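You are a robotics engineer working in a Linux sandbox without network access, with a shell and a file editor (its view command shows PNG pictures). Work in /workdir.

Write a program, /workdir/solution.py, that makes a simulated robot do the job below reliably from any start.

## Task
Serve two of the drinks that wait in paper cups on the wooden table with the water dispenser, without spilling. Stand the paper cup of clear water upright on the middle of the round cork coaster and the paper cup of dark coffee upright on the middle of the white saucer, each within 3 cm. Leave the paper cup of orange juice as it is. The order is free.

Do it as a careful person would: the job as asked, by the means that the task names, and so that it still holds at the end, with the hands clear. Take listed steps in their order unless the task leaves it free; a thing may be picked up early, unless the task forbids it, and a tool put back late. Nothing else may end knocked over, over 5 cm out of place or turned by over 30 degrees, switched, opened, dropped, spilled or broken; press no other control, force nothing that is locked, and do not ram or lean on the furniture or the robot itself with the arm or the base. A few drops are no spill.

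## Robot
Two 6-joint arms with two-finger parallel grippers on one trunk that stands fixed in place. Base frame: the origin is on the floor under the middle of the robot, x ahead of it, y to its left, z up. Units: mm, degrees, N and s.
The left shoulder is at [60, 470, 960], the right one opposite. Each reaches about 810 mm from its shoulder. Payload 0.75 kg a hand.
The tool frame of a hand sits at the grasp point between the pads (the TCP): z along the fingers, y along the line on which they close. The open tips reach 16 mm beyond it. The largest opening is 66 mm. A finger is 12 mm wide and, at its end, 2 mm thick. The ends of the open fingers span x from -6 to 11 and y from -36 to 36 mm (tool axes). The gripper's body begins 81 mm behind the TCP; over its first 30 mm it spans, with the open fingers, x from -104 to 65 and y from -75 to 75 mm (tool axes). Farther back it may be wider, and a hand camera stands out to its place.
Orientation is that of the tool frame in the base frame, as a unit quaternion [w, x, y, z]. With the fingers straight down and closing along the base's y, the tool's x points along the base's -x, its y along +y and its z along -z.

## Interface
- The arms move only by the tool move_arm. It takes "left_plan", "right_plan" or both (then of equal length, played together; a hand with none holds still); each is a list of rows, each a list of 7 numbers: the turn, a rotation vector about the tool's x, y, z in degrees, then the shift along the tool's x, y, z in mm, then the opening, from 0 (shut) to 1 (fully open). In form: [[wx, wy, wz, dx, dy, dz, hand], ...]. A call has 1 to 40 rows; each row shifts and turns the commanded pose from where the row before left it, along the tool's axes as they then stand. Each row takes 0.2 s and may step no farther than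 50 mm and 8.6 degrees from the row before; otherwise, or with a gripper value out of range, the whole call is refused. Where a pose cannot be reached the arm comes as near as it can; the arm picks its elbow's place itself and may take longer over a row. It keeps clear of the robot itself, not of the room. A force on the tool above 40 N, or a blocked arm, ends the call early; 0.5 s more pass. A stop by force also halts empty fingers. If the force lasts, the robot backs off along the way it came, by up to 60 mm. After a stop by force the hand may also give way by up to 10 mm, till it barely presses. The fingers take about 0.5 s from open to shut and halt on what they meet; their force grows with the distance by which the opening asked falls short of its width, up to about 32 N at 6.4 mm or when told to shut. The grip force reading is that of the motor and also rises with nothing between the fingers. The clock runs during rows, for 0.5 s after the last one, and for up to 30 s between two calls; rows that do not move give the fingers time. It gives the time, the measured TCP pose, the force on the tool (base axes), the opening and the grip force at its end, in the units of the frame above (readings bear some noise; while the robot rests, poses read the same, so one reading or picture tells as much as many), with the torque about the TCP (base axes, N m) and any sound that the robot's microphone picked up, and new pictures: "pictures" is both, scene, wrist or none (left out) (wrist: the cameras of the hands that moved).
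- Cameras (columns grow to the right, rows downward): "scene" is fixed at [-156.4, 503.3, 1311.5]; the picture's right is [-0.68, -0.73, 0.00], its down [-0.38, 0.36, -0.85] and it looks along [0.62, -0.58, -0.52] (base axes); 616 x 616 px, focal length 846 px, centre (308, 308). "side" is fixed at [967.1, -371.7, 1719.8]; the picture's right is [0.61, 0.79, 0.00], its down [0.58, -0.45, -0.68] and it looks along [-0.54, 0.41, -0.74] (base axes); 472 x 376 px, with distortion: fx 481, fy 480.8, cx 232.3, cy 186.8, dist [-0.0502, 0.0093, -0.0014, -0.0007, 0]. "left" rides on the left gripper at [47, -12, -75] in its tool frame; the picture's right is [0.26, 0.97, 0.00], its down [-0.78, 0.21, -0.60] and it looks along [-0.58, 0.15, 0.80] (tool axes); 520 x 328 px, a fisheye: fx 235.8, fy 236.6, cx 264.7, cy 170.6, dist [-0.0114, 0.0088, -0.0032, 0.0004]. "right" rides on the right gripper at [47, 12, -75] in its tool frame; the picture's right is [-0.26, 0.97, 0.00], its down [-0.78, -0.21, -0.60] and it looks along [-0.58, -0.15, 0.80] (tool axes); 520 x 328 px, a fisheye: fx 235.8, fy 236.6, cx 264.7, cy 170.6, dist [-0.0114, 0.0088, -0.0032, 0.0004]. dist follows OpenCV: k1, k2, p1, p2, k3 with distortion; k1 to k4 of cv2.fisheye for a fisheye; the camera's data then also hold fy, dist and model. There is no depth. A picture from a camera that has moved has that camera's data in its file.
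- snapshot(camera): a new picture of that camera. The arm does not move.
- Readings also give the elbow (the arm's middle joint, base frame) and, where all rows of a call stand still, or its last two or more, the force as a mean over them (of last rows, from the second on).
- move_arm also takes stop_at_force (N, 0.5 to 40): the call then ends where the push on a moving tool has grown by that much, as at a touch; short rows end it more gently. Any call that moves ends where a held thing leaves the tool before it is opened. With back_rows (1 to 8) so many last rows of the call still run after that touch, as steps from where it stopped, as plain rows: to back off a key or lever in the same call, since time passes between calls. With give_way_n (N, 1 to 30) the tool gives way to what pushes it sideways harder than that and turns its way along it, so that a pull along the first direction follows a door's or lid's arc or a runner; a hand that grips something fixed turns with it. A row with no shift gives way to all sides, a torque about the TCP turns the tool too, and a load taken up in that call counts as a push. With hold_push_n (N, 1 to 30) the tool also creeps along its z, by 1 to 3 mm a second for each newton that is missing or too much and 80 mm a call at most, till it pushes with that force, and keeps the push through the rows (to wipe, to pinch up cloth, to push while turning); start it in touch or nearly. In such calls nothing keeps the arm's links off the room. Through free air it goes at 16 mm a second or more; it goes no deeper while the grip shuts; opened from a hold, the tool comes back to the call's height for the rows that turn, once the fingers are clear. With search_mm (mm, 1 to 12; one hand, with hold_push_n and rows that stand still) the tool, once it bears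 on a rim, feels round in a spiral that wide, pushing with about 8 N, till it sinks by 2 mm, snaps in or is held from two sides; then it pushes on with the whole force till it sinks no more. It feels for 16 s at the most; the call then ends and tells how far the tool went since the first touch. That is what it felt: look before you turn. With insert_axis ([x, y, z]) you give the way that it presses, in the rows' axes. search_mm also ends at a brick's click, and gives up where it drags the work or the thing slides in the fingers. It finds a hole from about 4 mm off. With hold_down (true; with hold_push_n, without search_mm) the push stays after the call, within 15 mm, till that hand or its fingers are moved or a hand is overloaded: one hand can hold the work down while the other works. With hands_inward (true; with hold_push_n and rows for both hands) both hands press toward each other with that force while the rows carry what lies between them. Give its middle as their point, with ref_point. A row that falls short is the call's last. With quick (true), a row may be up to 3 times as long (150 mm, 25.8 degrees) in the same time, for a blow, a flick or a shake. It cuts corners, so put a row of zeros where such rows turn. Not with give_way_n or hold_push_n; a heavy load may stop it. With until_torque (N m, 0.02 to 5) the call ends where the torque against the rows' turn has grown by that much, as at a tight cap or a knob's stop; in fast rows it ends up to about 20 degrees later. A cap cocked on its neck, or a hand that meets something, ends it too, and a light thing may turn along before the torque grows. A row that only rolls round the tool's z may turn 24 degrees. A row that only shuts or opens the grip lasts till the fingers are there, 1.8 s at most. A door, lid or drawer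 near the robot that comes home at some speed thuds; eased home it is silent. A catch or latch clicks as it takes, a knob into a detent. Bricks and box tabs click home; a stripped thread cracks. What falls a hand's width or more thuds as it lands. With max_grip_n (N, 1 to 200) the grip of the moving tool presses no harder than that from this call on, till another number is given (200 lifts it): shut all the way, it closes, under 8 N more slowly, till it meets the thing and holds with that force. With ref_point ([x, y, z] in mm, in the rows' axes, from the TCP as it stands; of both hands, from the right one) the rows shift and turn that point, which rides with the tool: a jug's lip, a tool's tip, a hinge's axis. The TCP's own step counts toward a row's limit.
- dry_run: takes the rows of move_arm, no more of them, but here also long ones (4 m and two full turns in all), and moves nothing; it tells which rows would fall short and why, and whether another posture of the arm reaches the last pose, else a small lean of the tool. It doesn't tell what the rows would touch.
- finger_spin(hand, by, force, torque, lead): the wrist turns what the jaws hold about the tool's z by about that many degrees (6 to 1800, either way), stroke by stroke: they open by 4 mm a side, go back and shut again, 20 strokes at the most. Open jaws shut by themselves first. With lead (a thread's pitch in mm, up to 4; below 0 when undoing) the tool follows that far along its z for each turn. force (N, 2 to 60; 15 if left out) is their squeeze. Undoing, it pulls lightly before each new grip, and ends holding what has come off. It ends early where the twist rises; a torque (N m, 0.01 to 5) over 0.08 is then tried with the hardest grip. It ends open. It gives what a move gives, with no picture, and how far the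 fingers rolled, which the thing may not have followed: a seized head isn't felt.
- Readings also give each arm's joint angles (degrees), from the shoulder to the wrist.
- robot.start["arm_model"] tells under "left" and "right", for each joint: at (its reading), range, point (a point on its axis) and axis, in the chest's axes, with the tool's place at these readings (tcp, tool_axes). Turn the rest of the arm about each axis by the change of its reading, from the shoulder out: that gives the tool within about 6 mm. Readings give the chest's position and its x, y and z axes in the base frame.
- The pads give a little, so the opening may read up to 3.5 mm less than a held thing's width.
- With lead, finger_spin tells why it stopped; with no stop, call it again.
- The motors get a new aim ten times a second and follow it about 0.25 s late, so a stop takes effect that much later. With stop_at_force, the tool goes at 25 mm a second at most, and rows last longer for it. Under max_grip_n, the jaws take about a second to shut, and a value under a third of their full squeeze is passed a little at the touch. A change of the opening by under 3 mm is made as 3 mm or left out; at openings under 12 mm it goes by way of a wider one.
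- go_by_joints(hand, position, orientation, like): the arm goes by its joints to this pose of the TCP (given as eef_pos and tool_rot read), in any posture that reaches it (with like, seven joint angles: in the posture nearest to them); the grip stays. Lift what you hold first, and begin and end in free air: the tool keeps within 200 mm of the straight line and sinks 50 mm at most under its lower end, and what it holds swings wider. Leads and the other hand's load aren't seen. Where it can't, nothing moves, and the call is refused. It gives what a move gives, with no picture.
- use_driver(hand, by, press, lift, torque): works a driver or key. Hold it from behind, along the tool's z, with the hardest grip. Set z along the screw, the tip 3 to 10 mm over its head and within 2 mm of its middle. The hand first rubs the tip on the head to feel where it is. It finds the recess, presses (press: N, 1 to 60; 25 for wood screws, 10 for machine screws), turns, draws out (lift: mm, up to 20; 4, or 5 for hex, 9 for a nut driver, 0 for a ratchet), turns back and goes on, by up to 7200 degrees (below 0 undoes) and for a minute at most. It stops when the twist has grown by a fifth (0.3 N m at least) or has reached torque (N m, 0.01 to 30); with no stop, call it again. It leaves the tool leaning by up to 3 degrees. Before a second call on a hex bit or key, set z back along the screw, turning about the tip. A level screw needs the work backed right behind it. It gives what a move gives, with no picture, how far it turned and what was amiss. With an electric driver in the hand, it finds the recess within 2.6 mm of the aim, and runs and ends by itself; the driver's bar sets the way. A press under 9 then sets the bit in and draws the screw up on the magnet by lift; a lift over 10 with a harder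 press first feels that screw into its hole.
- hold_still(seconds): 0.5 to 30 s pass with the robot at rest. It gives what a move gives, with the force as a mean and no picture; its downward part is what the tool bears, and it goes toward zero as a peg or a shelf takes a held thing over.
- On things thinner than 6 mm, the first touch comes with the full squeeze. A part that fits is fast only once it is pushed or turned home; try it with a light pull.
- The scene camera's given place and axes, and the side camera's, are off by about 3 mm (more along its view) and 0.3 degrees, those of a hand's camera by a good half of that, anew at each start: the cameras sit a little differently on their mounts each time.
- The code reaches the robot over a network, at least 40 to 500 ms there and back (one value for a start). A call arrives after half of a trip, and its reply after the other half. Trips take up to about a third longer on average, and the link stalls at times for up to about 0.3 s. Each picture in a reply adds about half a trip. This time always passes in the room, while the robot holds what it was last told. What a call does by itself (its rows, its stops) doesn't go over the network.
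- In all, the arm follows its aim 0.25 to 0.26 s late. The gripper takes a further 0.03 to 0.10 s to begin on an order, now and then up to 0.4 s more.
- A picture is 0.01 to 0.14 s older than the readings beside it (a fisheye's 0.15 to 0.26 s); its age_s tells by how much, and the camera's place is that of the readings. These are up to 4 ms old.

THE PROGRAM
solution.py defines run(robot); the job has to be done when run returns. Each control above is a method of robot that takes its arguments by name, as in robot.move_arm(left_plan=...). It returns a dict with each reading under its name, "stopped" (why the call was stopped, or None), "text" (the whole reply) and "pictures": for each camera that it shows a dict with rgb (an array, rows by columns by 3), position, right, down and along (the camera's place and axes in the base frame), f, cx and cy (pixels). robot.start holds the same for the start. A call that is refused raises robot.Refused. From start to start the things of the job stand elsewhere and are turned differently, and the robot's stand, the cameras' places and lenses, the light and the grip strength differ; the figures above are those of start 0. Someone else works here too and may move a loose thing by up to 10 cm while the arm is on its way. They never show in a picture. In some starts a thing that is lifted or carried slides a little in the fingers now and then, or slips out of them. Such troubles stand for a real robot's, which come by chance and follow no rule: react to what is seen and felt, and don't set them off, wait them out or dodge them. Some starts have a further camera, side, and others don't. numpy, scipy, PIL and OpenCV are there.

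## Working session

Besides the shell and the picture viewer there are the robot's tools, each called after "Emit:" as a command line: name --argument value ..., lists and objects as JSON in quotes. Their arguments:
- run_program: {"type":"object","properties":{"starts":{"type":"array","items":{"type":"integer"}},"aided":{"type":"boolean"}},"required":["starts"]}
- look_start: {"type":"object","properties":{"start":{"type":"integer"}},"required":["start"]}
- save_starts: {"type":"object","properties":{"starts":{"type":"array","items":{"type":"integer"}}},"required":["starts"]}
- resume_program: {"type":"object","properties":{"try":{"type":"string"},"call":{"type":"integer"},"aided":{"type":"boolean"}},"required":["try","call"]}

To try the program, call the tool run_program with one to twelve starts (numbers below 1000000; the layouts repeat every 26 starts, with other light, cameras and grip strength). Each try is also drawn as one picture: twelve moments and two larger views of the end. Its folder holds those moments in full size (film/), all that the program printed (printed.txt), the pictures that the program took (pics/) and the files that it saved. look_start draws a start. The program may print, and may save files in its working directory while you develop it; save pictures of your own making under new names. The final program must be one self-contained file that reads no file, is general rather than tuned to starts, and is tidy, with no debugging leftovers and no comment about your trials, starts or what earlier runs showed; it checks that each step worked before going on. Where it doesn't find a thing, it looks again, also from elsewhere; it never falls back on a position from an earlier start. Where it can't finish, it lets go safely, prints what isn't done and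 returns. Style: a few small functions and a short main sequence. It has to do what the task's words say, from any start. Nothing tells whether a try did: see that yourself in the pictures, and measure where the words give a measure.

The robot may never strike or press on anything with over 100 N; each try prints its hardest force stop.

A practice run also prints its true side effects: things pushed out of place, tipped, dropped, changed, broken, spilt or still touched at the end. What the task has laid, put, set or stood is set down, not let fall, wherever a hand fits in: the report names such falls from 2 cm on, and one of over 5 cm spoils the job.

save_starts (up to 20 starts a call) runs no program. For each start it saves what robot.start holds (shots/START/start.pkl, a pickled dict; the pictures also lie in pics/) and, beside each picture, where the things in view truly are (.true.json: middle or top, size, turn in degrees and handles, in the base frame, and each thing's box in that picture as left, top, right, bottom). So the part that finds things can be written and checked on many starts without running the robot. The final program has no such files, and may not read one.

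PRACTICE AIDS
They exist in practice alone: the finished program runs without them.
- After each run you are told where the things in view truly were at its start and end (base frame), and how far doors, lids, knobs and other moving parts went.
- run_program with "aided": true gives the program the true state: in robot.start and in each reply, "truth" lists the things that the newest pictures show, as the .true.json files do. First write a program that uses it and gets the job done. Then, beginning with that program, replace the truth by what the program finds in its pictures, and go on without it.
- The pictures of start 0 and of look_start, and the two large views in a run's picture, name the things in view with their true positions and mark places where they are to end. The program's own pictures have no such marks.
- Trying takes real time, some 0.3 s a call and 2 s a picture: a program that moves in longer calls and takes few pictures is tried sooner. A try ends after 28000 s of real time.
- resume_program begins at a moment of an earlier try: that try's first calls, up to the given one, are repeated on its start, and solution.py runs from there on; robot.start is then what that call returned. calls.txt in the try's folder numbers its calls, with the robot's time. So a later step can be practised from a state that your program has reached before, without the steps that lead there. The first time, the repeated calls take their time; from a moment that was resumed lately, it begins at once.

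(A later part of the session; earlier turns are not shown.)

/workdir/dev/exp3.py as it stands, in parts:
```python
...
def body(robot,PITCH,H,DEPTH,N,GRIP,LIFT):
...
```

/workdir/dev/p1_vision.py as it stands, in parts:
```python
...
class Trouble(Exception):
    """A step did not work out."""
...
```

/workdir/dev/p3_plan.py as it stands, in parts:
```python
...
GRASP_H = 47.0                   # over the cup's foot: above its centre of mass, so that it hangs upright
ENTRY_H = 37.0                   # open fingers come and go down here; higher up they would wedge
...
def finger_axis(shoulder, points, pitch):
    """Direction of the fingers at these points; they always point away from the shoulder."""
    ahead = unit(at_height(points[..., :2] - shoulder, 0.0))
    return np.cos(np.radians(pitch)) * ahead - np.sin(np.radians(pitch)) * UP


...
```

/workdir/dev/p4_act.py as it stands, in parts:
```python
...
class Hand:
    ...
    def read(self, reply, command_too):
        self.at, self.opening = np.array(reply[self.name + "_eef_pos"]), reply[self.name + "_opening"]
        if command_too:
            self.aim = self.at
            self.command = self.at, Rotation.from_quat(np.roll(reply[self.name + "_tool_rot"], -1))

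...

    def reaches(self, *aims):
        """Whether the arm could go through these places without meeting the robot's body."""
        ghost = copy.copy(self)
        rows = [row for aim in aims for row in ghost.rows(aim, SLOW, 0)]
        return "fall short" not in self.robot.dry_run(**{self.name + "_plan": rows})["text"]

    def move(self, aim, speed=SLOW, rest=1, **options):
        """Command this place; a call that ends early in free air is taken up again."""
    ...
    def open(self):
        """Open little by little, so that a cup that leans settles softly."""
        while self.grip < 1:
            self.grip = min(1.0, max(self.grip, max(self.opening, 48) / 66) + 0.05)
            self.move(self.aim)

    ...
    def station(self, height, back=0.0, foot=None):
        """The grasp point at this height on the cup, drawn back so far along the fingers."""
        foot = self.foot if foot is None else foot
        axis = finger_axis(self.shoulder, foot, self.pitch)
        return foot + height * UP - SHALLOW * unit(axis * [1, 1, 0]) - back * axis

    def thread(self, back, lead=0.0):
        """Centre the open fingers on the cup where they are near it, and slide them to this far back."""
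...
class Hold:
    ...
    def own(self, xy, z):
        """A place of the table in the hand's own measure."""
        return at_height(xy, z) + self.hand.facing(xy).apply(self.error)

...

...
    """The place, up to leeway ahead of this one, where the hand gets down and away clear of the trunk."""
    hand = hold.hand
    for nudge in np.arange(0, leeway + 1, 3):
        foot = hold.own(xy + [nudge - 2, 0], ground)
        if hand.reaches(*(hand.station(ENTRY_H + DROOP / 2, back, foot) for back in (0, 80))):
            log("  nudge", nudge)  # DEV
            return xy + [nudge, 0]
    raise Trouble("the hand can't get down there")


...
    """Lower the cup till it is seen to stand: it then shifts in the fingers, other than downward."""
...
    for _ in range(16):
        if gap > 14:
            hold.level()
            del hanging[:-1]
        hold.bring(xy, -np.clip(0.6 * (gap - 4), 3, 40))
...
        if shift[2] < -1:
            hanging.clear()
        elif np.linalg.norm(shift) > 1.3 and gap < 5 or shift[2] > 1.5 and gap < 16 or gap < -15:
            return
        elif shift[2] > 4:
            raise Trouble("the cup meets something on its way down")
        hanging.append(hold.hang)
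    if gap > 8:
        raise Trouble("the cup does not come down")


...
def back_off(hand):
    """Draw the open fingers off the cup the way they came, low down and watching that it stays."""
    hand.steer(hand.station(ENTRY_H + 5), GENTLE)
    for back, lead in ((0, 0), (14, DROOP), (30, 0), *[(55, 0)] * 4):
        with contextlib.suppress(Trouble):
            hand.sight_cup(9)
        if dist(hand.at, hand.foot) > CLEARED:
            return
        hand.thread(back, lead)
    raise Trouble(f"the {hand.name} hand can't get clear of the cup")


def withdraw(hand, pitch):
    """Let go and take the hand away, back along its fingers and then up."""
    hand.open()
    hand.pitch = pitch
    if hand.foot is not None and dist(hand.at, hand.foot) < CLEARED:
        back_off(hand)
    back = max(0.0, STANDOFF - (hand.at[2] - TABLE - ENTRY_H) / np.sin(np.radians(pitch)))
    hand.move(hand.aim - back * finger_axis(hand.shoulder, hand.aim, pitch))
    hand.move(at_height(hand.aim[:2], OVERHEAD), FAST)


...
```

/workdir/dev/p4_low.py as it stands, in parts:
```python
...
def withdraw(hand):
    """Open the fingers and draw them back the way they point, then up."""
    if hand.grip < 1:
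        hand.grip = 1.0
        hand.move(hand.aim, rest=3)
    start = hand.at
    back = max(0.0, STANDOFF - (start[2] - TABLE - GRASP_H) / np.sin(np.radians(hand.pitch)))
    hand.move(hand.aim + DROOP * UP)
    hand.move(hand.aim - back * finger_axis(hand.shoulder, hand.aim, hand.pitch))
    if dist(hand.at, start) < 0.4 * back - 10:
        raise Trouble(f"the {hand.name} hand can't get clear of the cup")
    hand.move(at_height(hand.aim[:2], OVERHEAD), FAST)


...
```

```bash
cd /workdir/dev && python - <<'E'
p=open('p4_act.py').read()
p=p.replace('''    def reaches(self, *aims):
        """Whether the arm could go through these places without meeting the robot's body."""''','''    def meets_trunk(self, *aims):
        """Whether the arm would meet the robot's body on its way through these places."""''').replace('''return "fall short" not in self.robot.dry_run''','''return "robot's body" in self.robot.dry_run''')
old=p[p.index("def landing"):p.index("def set_down")]
p=p.replace(old,'''def landing(hold, xy, ground, leeway):
    """The place, up to leeway ahead of this one, where the hand gets down clear of the trunk."""
    for nudge in np.arange(0, leeway + 1, 3):
        if not hold.hand.meets_trunk(hold.hand.station(GRASP_H - 2, 0, hold.own(xy + [nudge - 3, 0], ground))):
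            log("  nudge", nudge)  # DEV
            return xy + [nudge, 0]
    raise Trouble("the hand can't get down there")


''')
p=p.replace('''            return
        hand.thread(back, lead)
''','''            return
        while hand.pitch < 60 and hand.meets_trunk(*(hand.station(ENTRY_H - 4, way) for way in (back, 80))):
            hand.pitch += 4
            log("  steeper", hand.pitch)  # DEV
        hand.thread(back, lead)
''')
p=p.replace("np.radians(pitch)))\n    hand.move(hand.aim - back * finger_axis(hand.shoulder, hand.aim, pitch))","np.radians(hand.pitch)))\n    hand.move(hand.aim - back * finger_axis(hand.shoulder, hand.aim, hand.pitch))")
open('p4_act.py','w').write(p)
E
sed -n '/^def back_off/,/^def serve/p' p4_act.py
```

```text
def back_off(hand):
    """Draw the open fingers off the cup the way they came, low down and watching that it stays."""
    hand.steer(hand.station(ENTRY_H + 5), GENTLE)
    for back, lead in ((0, 0), (14, DROOP), (30, 0), *[(55, 0)] * 4):
        with contextlib.suppress(Trouble):
            hand.sight_cup(9)
        if dist(hand.at, hand.foot) > CLEARED:
            return
        while hand.pitch < 60 and hand.meets_trunk(*(hand.station(ENTRY_H - 4, way) for way in (back, 80))):
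            hand.pitch += 4
            log("  steeper", hand.pitch)  # DEV
        hand.thread(back, lead)
    raise Trouble(f"the {hand.name} hand can't get clear of the cup")


def withdraw(hand, pitch):
    """Let go and take the hand away, back along its fingers and then up."""
    hand.open()
    hand.pitch = pitch
    if hand.foot is not None and dist(hand.at, hand.foot) < CLEARED:
        back_off(hand)
    back = max(0.0, STANDOFF - (hand.at[2] - TABLE - ENTRY_H) / np.sin(np.radians(hand.pitch)))
    hand.move(hand.aim - back * finger_axis(hand.shoulder, hand.aim, hand.pitch))
    hand.move(at_height(hand.aim[:2], OVERHEAD), FAST)


def serve(table, hands):
```

Emit:
run_program --starts '[32,58,84,110]' --aided true

```text
start 32: the program ran to its end; ended at 235 s after 207 calls; force stops 0; side effects: none; picture: runs/028_start32/film.png
truly, at the start (base frame, mm): paper cup middle [475.0, 75.0, 790.0], turned -3.0 degrees; coaster top [376.0, 4.0, 756.0], turned 51.0 degrees; paper cup middle [398.0, 183.0, 790.0], turned 86.0 degrees; saucer top [267.0, 115.0, 756.0], turned -45.0 degrees; coaster middle [376.0, 4.0, 753.0], turned 51.0 degrees; saucer middle [267.0, 115.0, 760.0], turned -45.0 degrees; paper cup middle [521.0, 412.0, 790.0], turned -45.0 degrees; hot tap lever middle [763.0, -65.0, 913.0], turned to -0.0 degrees (shut 0.0, open 13.0)
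truly, at the end (base frame, mm): paper cup middle [372.0, 12.0, 796.0], turned 2.0 degrees; coaster top [376.0, 5.0, 756.0], turned 51.0 degrees; paper cup middle [277.0, 121.0, 796.0], turned 73.0 degrees; saucer top [266.0, 115.0, 756.0], turned -45.0 degrees; paper cup middle [521.0, 412.0, 790.0], turned -45.0 degrees; saucer middle [266.0, 115.0, 760.0], turned -45.0 degrees
truly, parts that move: hot tap lever turns from 0 (shut) to 13 (open) degrees: -0 at the start, -0 to -0 on the way, -0 at the end; cold tap lever turns from 0 (shut) to 13 (open) degrees: -0 at the start, -0 to -0 on the way, -0 at the end
The coffee is on the saucer.
The water is on the coaster.

start 58: the program ran to its end; ended at 259 s after 177 calls; force stops 0; side effects: none; picture: runs/028_start58/film.png
truly, at the start (base frame, mm): paper cup middle [475.0, 75.0, 790.0], turned -3.0 degrees; coaster top [376.0, 4.0, 756.0], turned 51.0 degrees; paper cup middle [398.0, 183.0, 790.0], turned 86.0 degrees; saucer top [267.0, 115.0, 756.0], turned -45.0 degrees; coaster middle [376.0, 4.0, 753.0], turned 51.0 degrees; saucer middle [267.0, 115.0, 760.0], turned -45.0 degrees; paper cup middle [521.0, 412.0, 790.0], turned -45.0 degrees; hot tap lever middle [763.0, -65.0, 913.0], turned to -0.0 degrees (shut 0.0, open 13.0)
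truly, at the end (base frame, mm): paper cup middle [372.0, 9.0, 796.0], turned 2.0 degrees; coaster top [376.0, 4.0, 756.0], turned 51.0 degrees; paper cup middle [266.0, 116.0, 796.0], turned 87.0 degrees; saucer top [267.0, 115.0, 756.0], turned -45.0 degrees; saucer middle [267.0, 115.0, 760.0], turned -45.0 degrees; coaster middle [376.0, 4.0, 753.0], turned 51.0 degrees; paper cup middle [521.0, 412.0, 790.0], turned -45.0 degrees
truly, parts that move: hot tap lever turns from 0 (shut) to 13 (open) degrees: -0 at the start, -0 to -0 on the way, -0 at the end; cold tap lever turns from 0 (shut) to 13 (open) degrees: -0 at the start, -0 to -0 on the way, -0 at the end
Not done: the left hand can't get clear of the cup.

start 84: the program ran to its end; ended at 227 s after 188 calls; force stops 0; side effects: none; picture: runs/028_start84/film.png
truly, at the start (base frame, mm): paper cup middle [475.0, 75.0, 790.0], turned -3.0 degrees; coaster top [376.0, 4.0, 756.0], turned 51.0 degrees; paper cup middle [398.0, 183.0, 790.0], turned 87.0 degrees; saucer top [267.0, 115.0, 756.0], turned -45.0 degrees; paper cup middle [521.0, 412.0, 790.0], turned -45.0 degrees; coaster middle [376.0, 4.0, 753.0], turned 51.0 degrees; saucer middle [267.0, 115.0, 760.0], turned -45.0 degrees; hot tap lever middle [763.0, -64.0, 913.0], turned to -0.0 degrees (shut 0.0, open 13.0)
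truly, at the end (base frame, mm): paper cup middle [376.0, 5.0, 796.0], turned 1.0 degrees; coaster top [377.0, 4.0, 756.0], turned 51.0 degrees; paper cup middle [276.0, 122.0, 796.0], turned 84.0 degrees; saucer top [266.0, 115.0, 756.0], turned -45.0 degrees; paper cup middle [521.0, 412.0, 790.0], turned -45.0 degrees; saucer middle [266.0, 115.0, 760.0], turned -45.0 degrees
truly, parts that move: hot tap lever turns from 0 (shut) to 13 (open) degrees: -0 at the start, -0 to -0 on the way, -0 at the end; cold tap lever turns from 0 (shut) to 13 (open) degrees: -0 at the start, -0 to -0 on the way, -0 at the end
The coffee is on the saucer.
The water is on the coaster.

start 110: the program ran to its end; ended at 206 s after 186 calls; force stops 0; side effects: none; picture: runs/028_start110/film.png
truly, at the start (base frame, mm): paper cup middle [475.0, 75.0, 790.0], turned -3.0 degrees; coaster top [376.0, 4.0, 756.0], turned 51.0 degrees; paper cup middle [398.0, 183.0, 790.0], turned 86.0 degrees; saucer top [267.0, 115.0, 756.0], turned -45.0 degrees; coaster middle [376.0, 4.0, 753.0], turned 51.0 degrees; saucer middle [267.0, 115.0, 760.0], turned -45.0 degrees; paper cup middle [521.0, 412.0, 790.0], turned -45.0 degrees
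truly, at the end (base frame, mm): paper cup middle [374.0, 6.0, 796.0], turned 0.0 degrees; coaster top [375.0, 4.0, 756.0], turned 51.0 degrees; paper cup middle [272.0, 117.0, 796.0], turned 91.0 degrees; saucer top [267.0, 115.0, 756.0], turned -45.0 degrees; saucer middle [267.0, 115.0, 760.0], turned -45.0 degrees; coaster middle [375.0, 4.0, 753.0], turned 51.0 degrees; paper cup middle [521.0, 412.0, 790.0], turned -45.0 degrees
truly, parts that move: hot tap lever turns from 0 (shut) to 13 (open) degrees: -0 at the start, -0 to -0 on the way, -0 at the end; cold tap lever turns from 0 (shut) to 13 (open) degrees: -0 at the start, -0 to -0 on the way, -0 at the end
Not done: the left hand can't get clear of the cup.
```

```bash
cd /workdir; ls; ls dev; wc -l dev/p*.py; ls runs | tail -30
```

```text
dev
pics
runs
shots
solution.py
start0
view
__pycache__
build.py
common.py
devlog.py
digest.py
exp.py
exp2.py
exp3.py
find.pkl
fit0.py
p1_vision.py
p2_world.py
p3_plan.py
p4_act.py
p4_low.py
p4_old.py
stub.py
t_disc.py
t_exit.py
t_find.py
t_force.py
t_juice.py
t_pic.py
t_plan.py
t_rel.py
t_rep.py
t_sign.py
t_slip.py
t_slip2.py
t_slip3.py
t_slip4.py
t_slip5.py
t_slip6.py
t_touch.py
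  243 dev/p1_vision.py
   69 dev/p2_world.py
  112 dev/p3_plan.py
  406 dev/p4_act.py
  351 dev/p4_low.py
  290 dev/p4_old.py
 1471 total
022_start37
022_start38
022_start41
022_start43
023_start43
024_start26
024_start32
024_start36
024_start41
024_start43
025_start26
025_start32
025_start36
025_start41
026_start29
026_start31
026_start32
026_start43
026_start45
026_start58
027_start29
027_start32
027_start43
027_start46
027_start58
027_start84
028_start110
028_start32
028_start58
028_start84
```

```bash
cd /workdir; cat dev/p3_plan.py; cat dev/p4_act.py
```

```text
from p2_world import *  # DEV


# ---------------------------------------------------------------- planning

GRASP_H = 47.0                   # over the cup's foot: above its centre of mass, so that it hangs upright
ENTRY_H = 37.0                   # open fingers come and go down here; higher up they would wedge
PITCHES = (34.0, 39.0, 44.0)     # slope of the fingers; flatter clears the rim better
STANDOFF = 170.0                 # back along the fingers, where a hand is above all cups
SERVED = 24.0                    # from the middle of the coaster or saucer, at most
TRUNK_X, TRUNK_Z = 170.0, 850.0  # front and top of the robot's own platform
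# The open hand as spheres in the tool frame: x, y, z, radius.
HAND = np.array([[x, side * y, z, r] for side in (-1, 1) for x, y, z, r in [
    (2, 35, 8, 8), (2, 41, -15, 14), (2, 50, -40, 21), (2, 54, -62, 24), (0, 52, -92, 27),
    (0, 18, -92, 28), (50, 10, -80, 16), (0, 0, -135, 34), (0, 0, -185, 36)]], float)
Move = namedtuple("Move", "cup hand pitch to")


def finger_axis(shoulder, points, pitch):
    """Direction of the fingers at these points; they always point away from the shoulder."""
    ahead = unit(at_height(points[..., :2] - shoulder, 0.0))
    return np.cos(np.radians(pitch)) * ahead - np.sin(np.radians(pitch)) * UP


def gaps(shoulder, pitch, path, cups):
    """Least gap along paths of the grasp point (..., steps, 3): to the cups, to the trunk."""
    z = finger_axis(shoulder, path, pitch)
    y = unit(np.cross(UP, z))
    balls = path[..., None, :] + HAND[:, :3] @ np.stack([np.cross(y, z), y, z], -2)

    def gap(beside, top):
        over = (balls[..., 2] - top).clip(0)
        return (np.where(over > 0, np.hypot(beside.clip(0), over), beside) - HAND[:, 3]).min((-1, -2))
    to_cups = np.full(path.shape[:-2], np.inf)
    for cup in cups:
        to_cups = np.minimum(to_cups, gap(dist(balls, cup) - 37, TABLE + 86))
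    return to_cups, gap(balls[..., 0] - TRUNK_X, TRUNK_Z)


def other_cups(things, cup):
    return [xy for name, xy in things.items() if name != cup and KINDS[name] == "cup"]


def access_cost(things, cup, shoulder, pitch, spots):
    """Cost of bringing the hand to a cup on each spot and away again; inf where it can't."""
    grasp = at_height(spots, floor(things, spots) + ENTRY_H)[:, None]
    path = grasp - np.linspace(0, STANDOFF, 9)[:, None] * finger_axis(shoulder, grasp, pitch)
    to_cups, to_trunk = gaps(shoulder, pitch, path, other_cups(things, cup))
    slack = 755 - 1.7 * (pitch - PITCHES[0]) - dist(spots, shoulder)
    cost = ((30 - to_cups).clip(0) / 18) ** 2 + ((20 - to_trunk).clip(0) / 20) ** 2 + ((55 - slack).clip(0) / 25) ** 2
    return np.where((to_cups > 2) & (to_trunk > -8) & (slack > 0), cost, np.inf)


def carry_gap(things, cup, shoulder, pitch, spots):
    """Least gap to the other cups on a low, straight carry to each spot."""
    line = things[cup] + np.linspace(0, 1, 14)[:, None] * (spots[:, None] - things[cup])
    others = other_cups(things, cup)
    to_cups, _ = gaps(shoulder, pitch, at_height(line, TABLE + GRASP_H + 15), others)
    return np.min([to_cups] + [dist(line, xy).min(-1) - 74 for xy in others], axis=0)


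def free_spots(things, cup, places):
    """Bare places for a cup to wait, between places where things were seen to stand."""
    hull = cv2.convexHull(np.float32(0.92 * np.array(places) + 0.08 * np.mean(places, axis=0)))
    spots = np.array([xy for xy in AREA[::10, ::10].reshape(-1, 2)
                      if cv2.pointPolygonTest(hull, xy.tolist(), False) >= 0]).reshape(-1, 2)
    for name, xy in things.items():
        if name != cup:
            spots = spots[dist(spots, xy) > {"saucer": 125, "coaster": 92, "juice": 125}.get(name, 105)]
    return spots


def unserved(things):
    return [cup for cup, goal in GOALS.items() if dist(things[cup], things[goal]) > SERVED]


def options(table, things, shoulders, held):
    """(cost, move) of the moves that can be made now; with held, only those of that cup and grasp."""
    for cup in [held.cup] if held else GOALS:
        nudges = np.concatenate([r * circle(8)[:, :2] for r in (0, 6, 12, 17)])
        spots = np.concatenate([things[GOALS[cup]] + nudges, free_spots(things, cup, table.places)])
        base = 1 + dist(spots, things[cup]) / 1000
        base[:len(nudges)] += dist(nudges, [0, 0]) / 10
        best = {}
        for hand, pitch in [(held.hand, held.pitch)] if held else itertools.product(shoulders, PITCHES):
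            args = things, cup, shoulders[hand], pitch
            cost = base + access_cost(*args, spots) + (pitch - PITCHES[0]) / 20 + table.setbacks[cup, hand, pitch]
            cost += 0 if held else access_cost(*args, things[cup][None])
            cost += 2 * np.clip((22 - carry_gap(*args, spots)) / 14, 0, 1)
            for i in [cost[:len(nudges)].argmin(), *range(len(nudges), len(spots))]:
                key = max(i, len(nudges) - 1)
                if cost[i] < best.get(key, [np.inf])[0]:
                    best[key] = cost[i], Move(cup, hand, pitch, spots[i])
        yield from best.values()


def plan(table, shoulders, held=None):
    """The cheapest list of moves found (by A*) that serves both cups, or None."""
    count, visited = itertools.count(), set()
    queue = [(0, next(count), 0, table.things, [])]
    while queue and len(visited) < 200:
        _, _, spent, state, moves = heapq.heappop(queue)
        if not unserved(state) and (moves or not held):
            return moves
        key = tuple(np.ravel([state[cup] for cup in GOALS]))
        if key not in visited:
            visited.add(key)
            for cost, move in options(table, state, shoulders, None if moves else held):
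                after = {**state, move.cup: move.to}
                guess = spent + cost + 1.6 * len(unserved(after))
                heapq.heappush(queue, (guess, next(count), spent + cost, after, moves + [move]))
    return next((moves for *_, state, moves in sorted(queue) if not unserved(state)), None)
from p3_plan import *  # DEV


# ---------------------------------------------------------------- moving

FAST, SLOW, GENTLE = 45.0, 14.0, 8.0      # mm a row: in free air, near things, with a drink
OVERHEAD = 950.0                          # a height at which a hand passes over everything
PARK = (10, 370)                          # degrees inward and mm from the shoulder
LOOKOUTS = ((30, 450), (50, 520))
STRETCHED = 680.0                         # from here out, the joints' friction can read as a push
DROOP = 14.0                              # by which a hand sinks when it starts back up
CLEARED = 36.0                            # from a cup's axis, where the fingers are past its rim
SHALLOW = 4.5                             # short of the cup's axis, where it hangs straightest
TOUCH_N, GRIP_N = 3.0, 5.5                # the jaws overshoot as they meet the cup, and it is frail
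CLEAR = 25.0                              # of a carried cup over what it passes


class Hand:
    """One arm. Its fingers point away from the shoulder, which keeps the wrist from flipping."""

    def __init__(self, robot, name):
        self.robot, self.name, self.grip, self.pitch = robot, name, 1.0, 90.0
        self.shoulder = np.add(robot.start["arm_model"][name]["point"][1], robot.start["chest position"])[:2]
        self.leans = []                   # the true vertical as its camera saw it, in the facing frame
        self.foot = None                  # of the cup at hand, in the hand's own measure
        self.read(robot.start, True)

    def read(self, reply, command_too):
        self.at, self.opening = np.array(reply[self.name + "_eef_pos"]), reply[self.name + "_opening"]
        if command_too:
            self.aim = self.at
            self.command = self.at, Rotation.from_quat(np.roll(reply[self.name + "_tool_rot"], -1))

    def facing(self, point):
        x, y = point[:2] - self.shoulder
        return Rotation.from_rotvec(np.arctan2(y, x) * UP)

    def levelling(self):
        """The turn from the hand's read attitude to its true one, in the facing frame."""
        return Rotation.from_rotvec(np.cross(np.median(self.leans or [UP], axis=0), UP))

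    def attitude(self):
        """The attitude, in the facing frame, that truly gives the fingers their slope and level pads."""
        roll, tip, _ = self.levelling().as_rotvec(degrees=True)
        roll /= np.cos(np.radians(self.pitch))
        return Rotation.from_euler("YZ", [90 + self.pitch - tip, -roll], degrees=True)

    def rows(self, aim, speed, rest):
        """Rows that take the commanded pose there on a straight line, easing in and out."""
        start, first = self.aim, self.facing(self.aim).inv() * self.command[1]
        swing = (first.inv() * self.attitude()).as_rotvec()
        angle = np.linalg.norm(swing) + (self.facing(aim) * self.facing(start).inv()).magnitude()
        count = min(int(1.6 * max(np.linalg.norm(aim - start), 430 * angle) / speed) + 2, 40 - rest)
        rows = []
        for share in [*(1 - np.cos(np.linspace(0, np.pi, count + 1)[1:])) / 2] + [1] * rest:
            point = start + share * (aim - start)
            turn = self.facing(point) * first * Rotation.from_rotvec(share * swing)
            into_tool = self.command[1].inv()
            step = (into_tool * turn).as_rotvec(degrees=True), into_tool.apply(point - self.command[0])
            rows.append([*np.concatenate(step).tolist(), self.grip])
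            self.aim, self.command = point, (point, turn)
        return rows

    def meets_trunk(self, *aims):
        """Whether the arm would meet the robot's body on its way through these places."""
        ghost = copy.copy(self)
        rows = [row for aim in aims for row in ghost.rows(aim, SLOW, 0)]
        return "robot's body" in self.robot.dry_run(**{self.name + "_plan": rows})["text"]

    def move(self, aim, speed=SLOW, rest=1, **options):
        """Command this place; a call that ends early in free air is taken up again."""
        droop = np.clip(self.aim[2] - self.at[2], 0, 25) * UP
        for tries_left in (2, 1, 0):
            reply = self.robot.move_arm(**{self.name + "_plan": self.rows(aim, speed, rest)}, **options)
            stopped, short = reply["stopped"], "short by" in reply["text"]
            self.read(reply, stopped or short)
            if stopped:
                self.aim = self.at + droop        # a stop slackens the command; the hand must not sink
                if not tries_left or dist(self.at, self.shoulder) < STRETCHED or "force" not in stopped:
                    raise Trouble(f"the {self.name} arm was {stopped}")
            elif not short:
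                return

    def steer(self, target, speed=SLOW):
        """Move by what the readings lack, since the soft joints trail their command."""
        self.move(self.aim + target - self.at, speed)

    def close(self):
        self.grip = 0.0
        self.move(self.aim, rest=16, max_grip_n=TOUCH_N)
        self.move(self.aim, rest=4, max_grip_n=GRIP_N)
        if not 25 < self.opening < 62:
            raise Trouble("the fingers did not get hold of the cup")

    def open(self):
        """Open little by little, so that a cup that leans settles softly."""
        while self.grip < 1:
            self.grip = min(1.0, max(self.grip, max(self.opening, 48) / 66) + 0.05)
            self.move(self.aim)

    def hover(self, inward, radius):
        """Wait high over the table, fingers down."""
        heading = np.radians(inward) * -np.sign(self.shoulder[1])
        aim = at_height(self.shoulder + radius * np.array([np.cos(heading), np.sin(heading)]), OVERHEAD + 30)
        if np.linalg.norm(aim - self.aim) < 1:
            return
        self.leans, self.pitch = [], 80.0
        turn = self.facing(aim) * self.attitude()
        try:
            reply = self.robot.go_by_joints(hand=self.name, position=aim.tolist(), like=[0, 0, 0, 100, 0, 65, 0],
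                                            orientation=np.roll(turn.as_quat(), 1).tolist())
        except self.robot.Refused:
            return self.move(aim, FAST)
        self.aim, self.command = aim, (aim, turn)
        self.read(reply, reply["stopped"])

    def view(self):
        """A picture of the hand's camera, its pose turned level about the grasp point."""
        cam = self.robot.snapshot(camera=self.name)["pictures"][self.name]
        level = self.facing(self.at) * self.levelling() * self.facing(self.at).inv()
        return {**cam, **{axis: level.apply(cam[axis]) for axis in AXES},
                "position": self.at + level.apply(cam["position"] - self.at)}

    def sight_cup(self, reach, level=False):
        """Find the cup at hand anew, within reach of where it was; its axis tells the true vertical."""
        score, foot, axis = fit_cup(self.view(), self.foot, reach)
        if score < (0.45 if reach > 10 else 0.3):
            log("  cup fit", score)  # DEV
            raise Trouble("the cup is not where it was")
        unlevel = (self.facing(self.at) * self.levelling()).inv()
        middle = unlevel.apply(foot + 40 * axis - self.at)
        self.leans += [unlevel.apply(axis)] * level
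        log("  cup fit %.2f" % score, "foot-tcp", self.levelling().apply(middle) - 40 * UP, "lean", np.degrees(unlevel.apply(axis)[:2]))  # DEV
        self.foot = self.at + (self.facing(self.at) * self.levelling()).apply(middle) - 40 * UP

    def station(self, height, back=0.0, foot=None):
        """The grasp point at this height on the cup, drawn back so far along the fingers."""
        foot = self.foot if foot is None else foot
        axis = finger_axis(self.shoulder, foot, self.pitch)
        return foot + height * UP - SHALLOW * unit(axis * [1, 1, 0]) - back * axis

    def thread(self, back, lead=0.0):
        """Centre the open fingers on the cup where they are near it, and slide them to this far back."""
        for _ in range(3 if back < 45 else 0):
            aside = self.facing(self.at).inv().apply(self.foot - self.at)[1]
            if abs(aside) > 1.5:
                self.steer(self.at + self.facing(self.at).apply([0, aside, 0]))
        self.steer(self.station(ENTRY_H + lead, back))


class Hold:
    """A cup in a hand, watched for sliding and swinging."""

    def __init__(self, hand, place):
        self.hand, self.pitch, self.first, self.pinch = hand, hand.pitch, hand.view(), hand.at
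        self.first_foot, self.hang, self.lean = hand.foot, hand.foot, 0.0
        self.error = hand.facing(hand.at).inv().apply(hand.foot - place)
        log("  error", self.error)  # DEV

    def own(self, xy, z):
        """A place of the table in the hand's own measure."""
        return at_height(xy, z) + self.hand.facing(xy).apply(self.error)

    def place(self):
        """The place of the table that the cup's foot is at."""
        return self.hand.foot - self.hand.facing(self.hand.at).apply(self.error)

    def check(self):
        """See how the cup now hangs in the fingers; gives the picture."""
        hand = self.hand
        if hand.opening < 25:
            hand.foot = None
            raise Trouble("the cup slipped out of the fingers")
        cam = hand.view()
        ends = slipped(self.first, cam, self.first_foot, self.pinch, hand.facing(self.pinch).apply([0, 1, 0]))
        then, now = (np.array([view[axis] for axis in AXES]) for view in (self.first, cam))
        hand.foot, mouth = hand.at + (ends - self.pinch) @ then.T @ now
        self.hang, self.lean = ends[0], np.degrees(hand.facing(hand.at).inv().apply(mouth - hand.foot)[0] / RIM_H)
        log("lean %.1f" % self.lean, "open", hand.opening, "place", self.place())  # DEV
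        return cam

    def level(self):
        """Slope the fingers so that a cup that has swung comes upright again with the next move."""
        if abs(self.lean) > 4:
            self.hand.pitch = np.clip(self.hand.pitch - self.lean, self.pitch - 4, self.pitch + 14)
            log("  level", self.hand.pitch)  # DEV

    def bring(self, xy, up=0.0):
        """Move the cup over this place of the table, and up by so much."""
        try:
            self.hand.steer(self.hand.at + self.own(xy, self.place()[2] + up) - self.hand.foot, GENTLE)
        finally:
            self.check()

    def rise(self, height):
        """Lift the cup till its foot is about this high over the table."""
        xy = self.place()[:2]
        for _ in range(6):
            lack = TABLE + height - self.place()[2]
            if lack < 3:
                return
            self.bring(xy, lack)
        raise Trouble("the cup does not rise")


# ---------------------------------------------------------------- the job

def survey(table, hands):
    """Clear the view and find everything, from elsewhere if need be."""
    for hand in hands.values():
        hand.hover(*PARK)
    wanted = {*GOALS, *GOALS.values()} if table.things else set(KINDS)
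    wanted -= table.look(table.fixed)
    for hand in hands.values():
        for lookout in (PARK, *LOOKOUTS):
            if wanted:
                hand.hover(*lookout)
                wanted -= table.look([*table.fixed, hand.name])
        hand.hover(*PARK)
    if wanted - {"juice"}:
        raise Trouble("can't find the " + " or the ".join(sorted(wanted)))


def approach(hand, table):
    """Slide the open fingers round the cup, low down, steering by the hand's camera."""
    hand.move(at_height(hand.station(ENTRY_H, STANDOFF)[:2], OVERHEAD), FAST)
    hand.move(hand.station(ENTRY_H, STANDOFF))
    for back, reach in ((120, 48), (80, 15), (45, 9), (22, 6), (0, 6)):
        if back in (120, 45) and table.changed():
            raise Trouble("something has been moved")
        hand.sight_cup(reach, level=True)
        hand.thread(back)


def pick(hand, table, move):
    """Take the cup gently. The fingers creep up to the grasp from below: sticky joints don't reverse well."""
    xy = table.things[move.cup]
    place = hand.foot = at_height(xy, floor(table.things, xy))
    hand.pitch = move.pitch
    approach(hand, table)
    hand.sight_cup(6)
    for leeway in (3.5, 5, 8):
        for _ in range(5):
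            if hand.at[2] < hand.station(GRASP_H)[2] - 2:
                hand.steer(hand.station(GRASP_H), GENTLE)
        hand.sight_cup(6)
        log("  grasp rel" if np.linalg.norm(hand.station(GRASP_H) - hand.at) < leeway else "  retry", hand.facing(hand.at).inv().apply(hand.at - hand.foot))  # DEV
        if np.linalg.norm(hand.station(GRASP_H) - hand.at) < leeway:
            hand.close()
            return Hold(hand, place)
        hand.steer(hand.station(ENTRY_H))
        hand.thread(0)
    raise Trouble("the fingers did not get round the cup")


def carry_height(things, move, shoulder, end):
    """How high the cup's foot has to be on its way to this place."""
    if carry_gap(things, move.cup, shoulder, move.pitch, end[None])[0] < 8:
        return RIM_H + SEAT_H + CLEAR
    over_saucer = dist(np.linspace(things[move.cup], end), things["saucer"]).min() < 125
    return CLEAR + (EDGES["saucer"][1] if over_saucer else SEAT_H)


def carry(hold, table, move, shoulders):
    """Carry the cup low and in short legs, minding moved things; gives the move as it ended."""
    for _ in range(12):
        here = table.things[move.cup] = hold.place()[:2]
        left = dist(here, move.to)
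        end = here + (move.to - here) / max(1, np.ceil(left / 110))
        hold.rise(carry_height(table.things, move, hold.hand.shoulder, end))
        hold.bring(end)
        table.things[move.cup] = hold.place()[:2]
        if table.changed(move.cup):
            moves = plan(table, shoulders, move)
            log("  replan", moves)  # DEV
            if not moves:
                raise Trouble("something has been moved into the way")
            move = moves[0]
        elif left <= 110:
            return move
    raise Trouble("the cup does not get there")


def sight_goal(hold, table, cup):
    """Make sure that the coaster or saucer is under the cup, and correct the hand's measure by it."""
    goal = GOALS[cup]
    guess = hold.own(table.things[goal], TABLE)
    score, seen = fit_disc(hold.check(), goal, guess, 36)
    ahead, aside, _ = hold.hand.facing(guess).inv().apply(seen - guess)
    log("  disc %.2f" % score, "seen-guess", hold.hand.facing(guess).inv().apply(seen - guess))  # DEV
    if score > 0.25:
        hold.error += [ahead - np.clip(ahead, -5, 5), aside, 0]       # the camera judges range less well
    elif goal not in table.look(table.fixed, cup):
        raise Trouble(f"the {goal} is not where it was")


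def landing(hold, xy, ground, leeway):
    """The place, up to leeway ahead of this one, where the hand gets down clear of the trunk."""
    for nudge in np.arange(0, leeway + 1, 3):
        if not hold.hand.meets_trunk(hold.hand.station(GRASP_H - 2, 0, hold.own(xy + [nudge - 3, 0], ground))):
            log("  nudge", nudge)  # DEV
            return xy + [nudge, 0]
    raise Trouble("the hand can't get down there")


def set_down(hold, xy, ground):
    """Lower the cup till it is seen to stand: it then shifts in the fingers, other than downward."""
    hanging, gap = [hold.hang], hold.place()[2] - ground
    for _ in range(16):
        if gap > 14:
            hold.level()
            del hanging[:-1]
        hold.bring(xy, -np.clip(0.6 * (gap - 4), 3, 40))
        gap, shift = hold.place()[2] - ground, hold.hang - hanging[-2:][0]
        if shift[2] < -1:
            hanging.clear()
        elif np.linalg.norm(shift) > 1.3 and gap < 5 or shift[2] > 1.5 and gap < 16 or gap < -15:
            return
        elif shift[2] > 4:
            raise Trouble("the cup meets something on its way down")
        hanging.append(hold.hang)
    if gap > 8:
        raise Trouble("the cup does not come down")


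def deliver(hold, table, move, shoulders):
    """Take the held cup to its place and stand it down."""
    move = carry(hold, table, move, shoulders)
    offset = dist(move.to, table.things[GOALS[move.cup]])
    if offset < SERVED:
        sight_goal(hold, table, move.cup)
    ground = floor(table.things, move.to)
    xy = table.things[move.cup] = landing(hold, move.to, ground, SERVED - 3 - offset * (offset < SERVED))
    hold.bring(xy)
    set_down(hold, xy, ground)


def shift_cup(hand, table, move, shoulders):
    """One planned move; if it fails on the way, the cup goes back to where it stood."""
    way_back = move._replace(to=table.things[move.cup])
    hold = pick(hand, table, move)
    try:
        deliver(hold, table, move, shoulders)
    except Trouble:
        if hand.opening > 25:
            try:
                deliver(hold, table, way_back, shoulders)
            except Trouble:
                set_down(hold, hold.place()[:2], floor(table.things, hold.place()))
        raise


def back_off(hand):
    """Draw the open fingers off the cup the way they came, low down and watching that it stays."""
    hand.steer(hand.station(ENTRY_H + 5), GENTLE)
    for back, lead in ((0, 0), (14, DROOP), (30, 0), *[(55, 0)] * 4):
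        with contextlib.suppress(Trouble):
            hand.sight_cup(9)
        if dist(hand.at, hand.foot) > CLEARED:
            return
        while hand.pitch < 60 and hand.meets_trunk(*(hand.station(ENTRY_H - 4, way) for way in (back, 80))):
            hand.pitch += 4
            log("  steeper", hand.pitch)  # DEV
        hand.thread(back, lead)
    raise Trouble(f"the {hand.name} hand can't get clear of the cup")


def withdraw(hand, pitch):
    """Let go and take the hand away, back along its fingers and then up."""
    hand.open()
    hand.pitch = pitch
    if hand.foot is not None and dist(hand.at, hand.foot) < CLEARED:
        back_off(hand)
    back = max(0.0, STANDOFF - (hand.at[2] - TABLE - ENTRY_H) / np.sin(np.radians(hand.pitch)))
    hand.move(hand.aim - back * finger_axis(hand.shoulder, hand.aim, hand.pitch))
    hand.move(at_height(hand.aim[:2], OVERHEAD), FAST)


def serve(table, hands):
    """Look, plan and make one move at a time, till a look shows both cups served."""
    shoulders = {name: hand.shoulder for name, hand in hands.items()}
    survey(table, hands)
    for _ in range(12):
        moves = plan(table, shoulders)
        log("PLAN", moves)  # DEV
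        if not moves:
            return
        move = moves[0]
        try:
            shift_cup(hands[move.hand], table, move, shoulders)
        except Trouble as trouble:
            print(f"Moving the {move.cup}: {trouble}.")
            table.setbacks[move[:3]] += 0.4
        withdraw(hands[move.hand], move.pitch)
        survey(table, hands)


def run(robot):
    table = Table(robot)
    try:
        serve(table, {name: Hand(robot, name) for name in ("left", "right")})
    except (Trouble, robot.Refused) as trouble:
        print(f"Not done: {trouble}.")
        return
    for cup, goal in GOALS.items():
        print(f"The {cup} is{' not' * (cup in unserved(table.things))} on the {goal}.")
```

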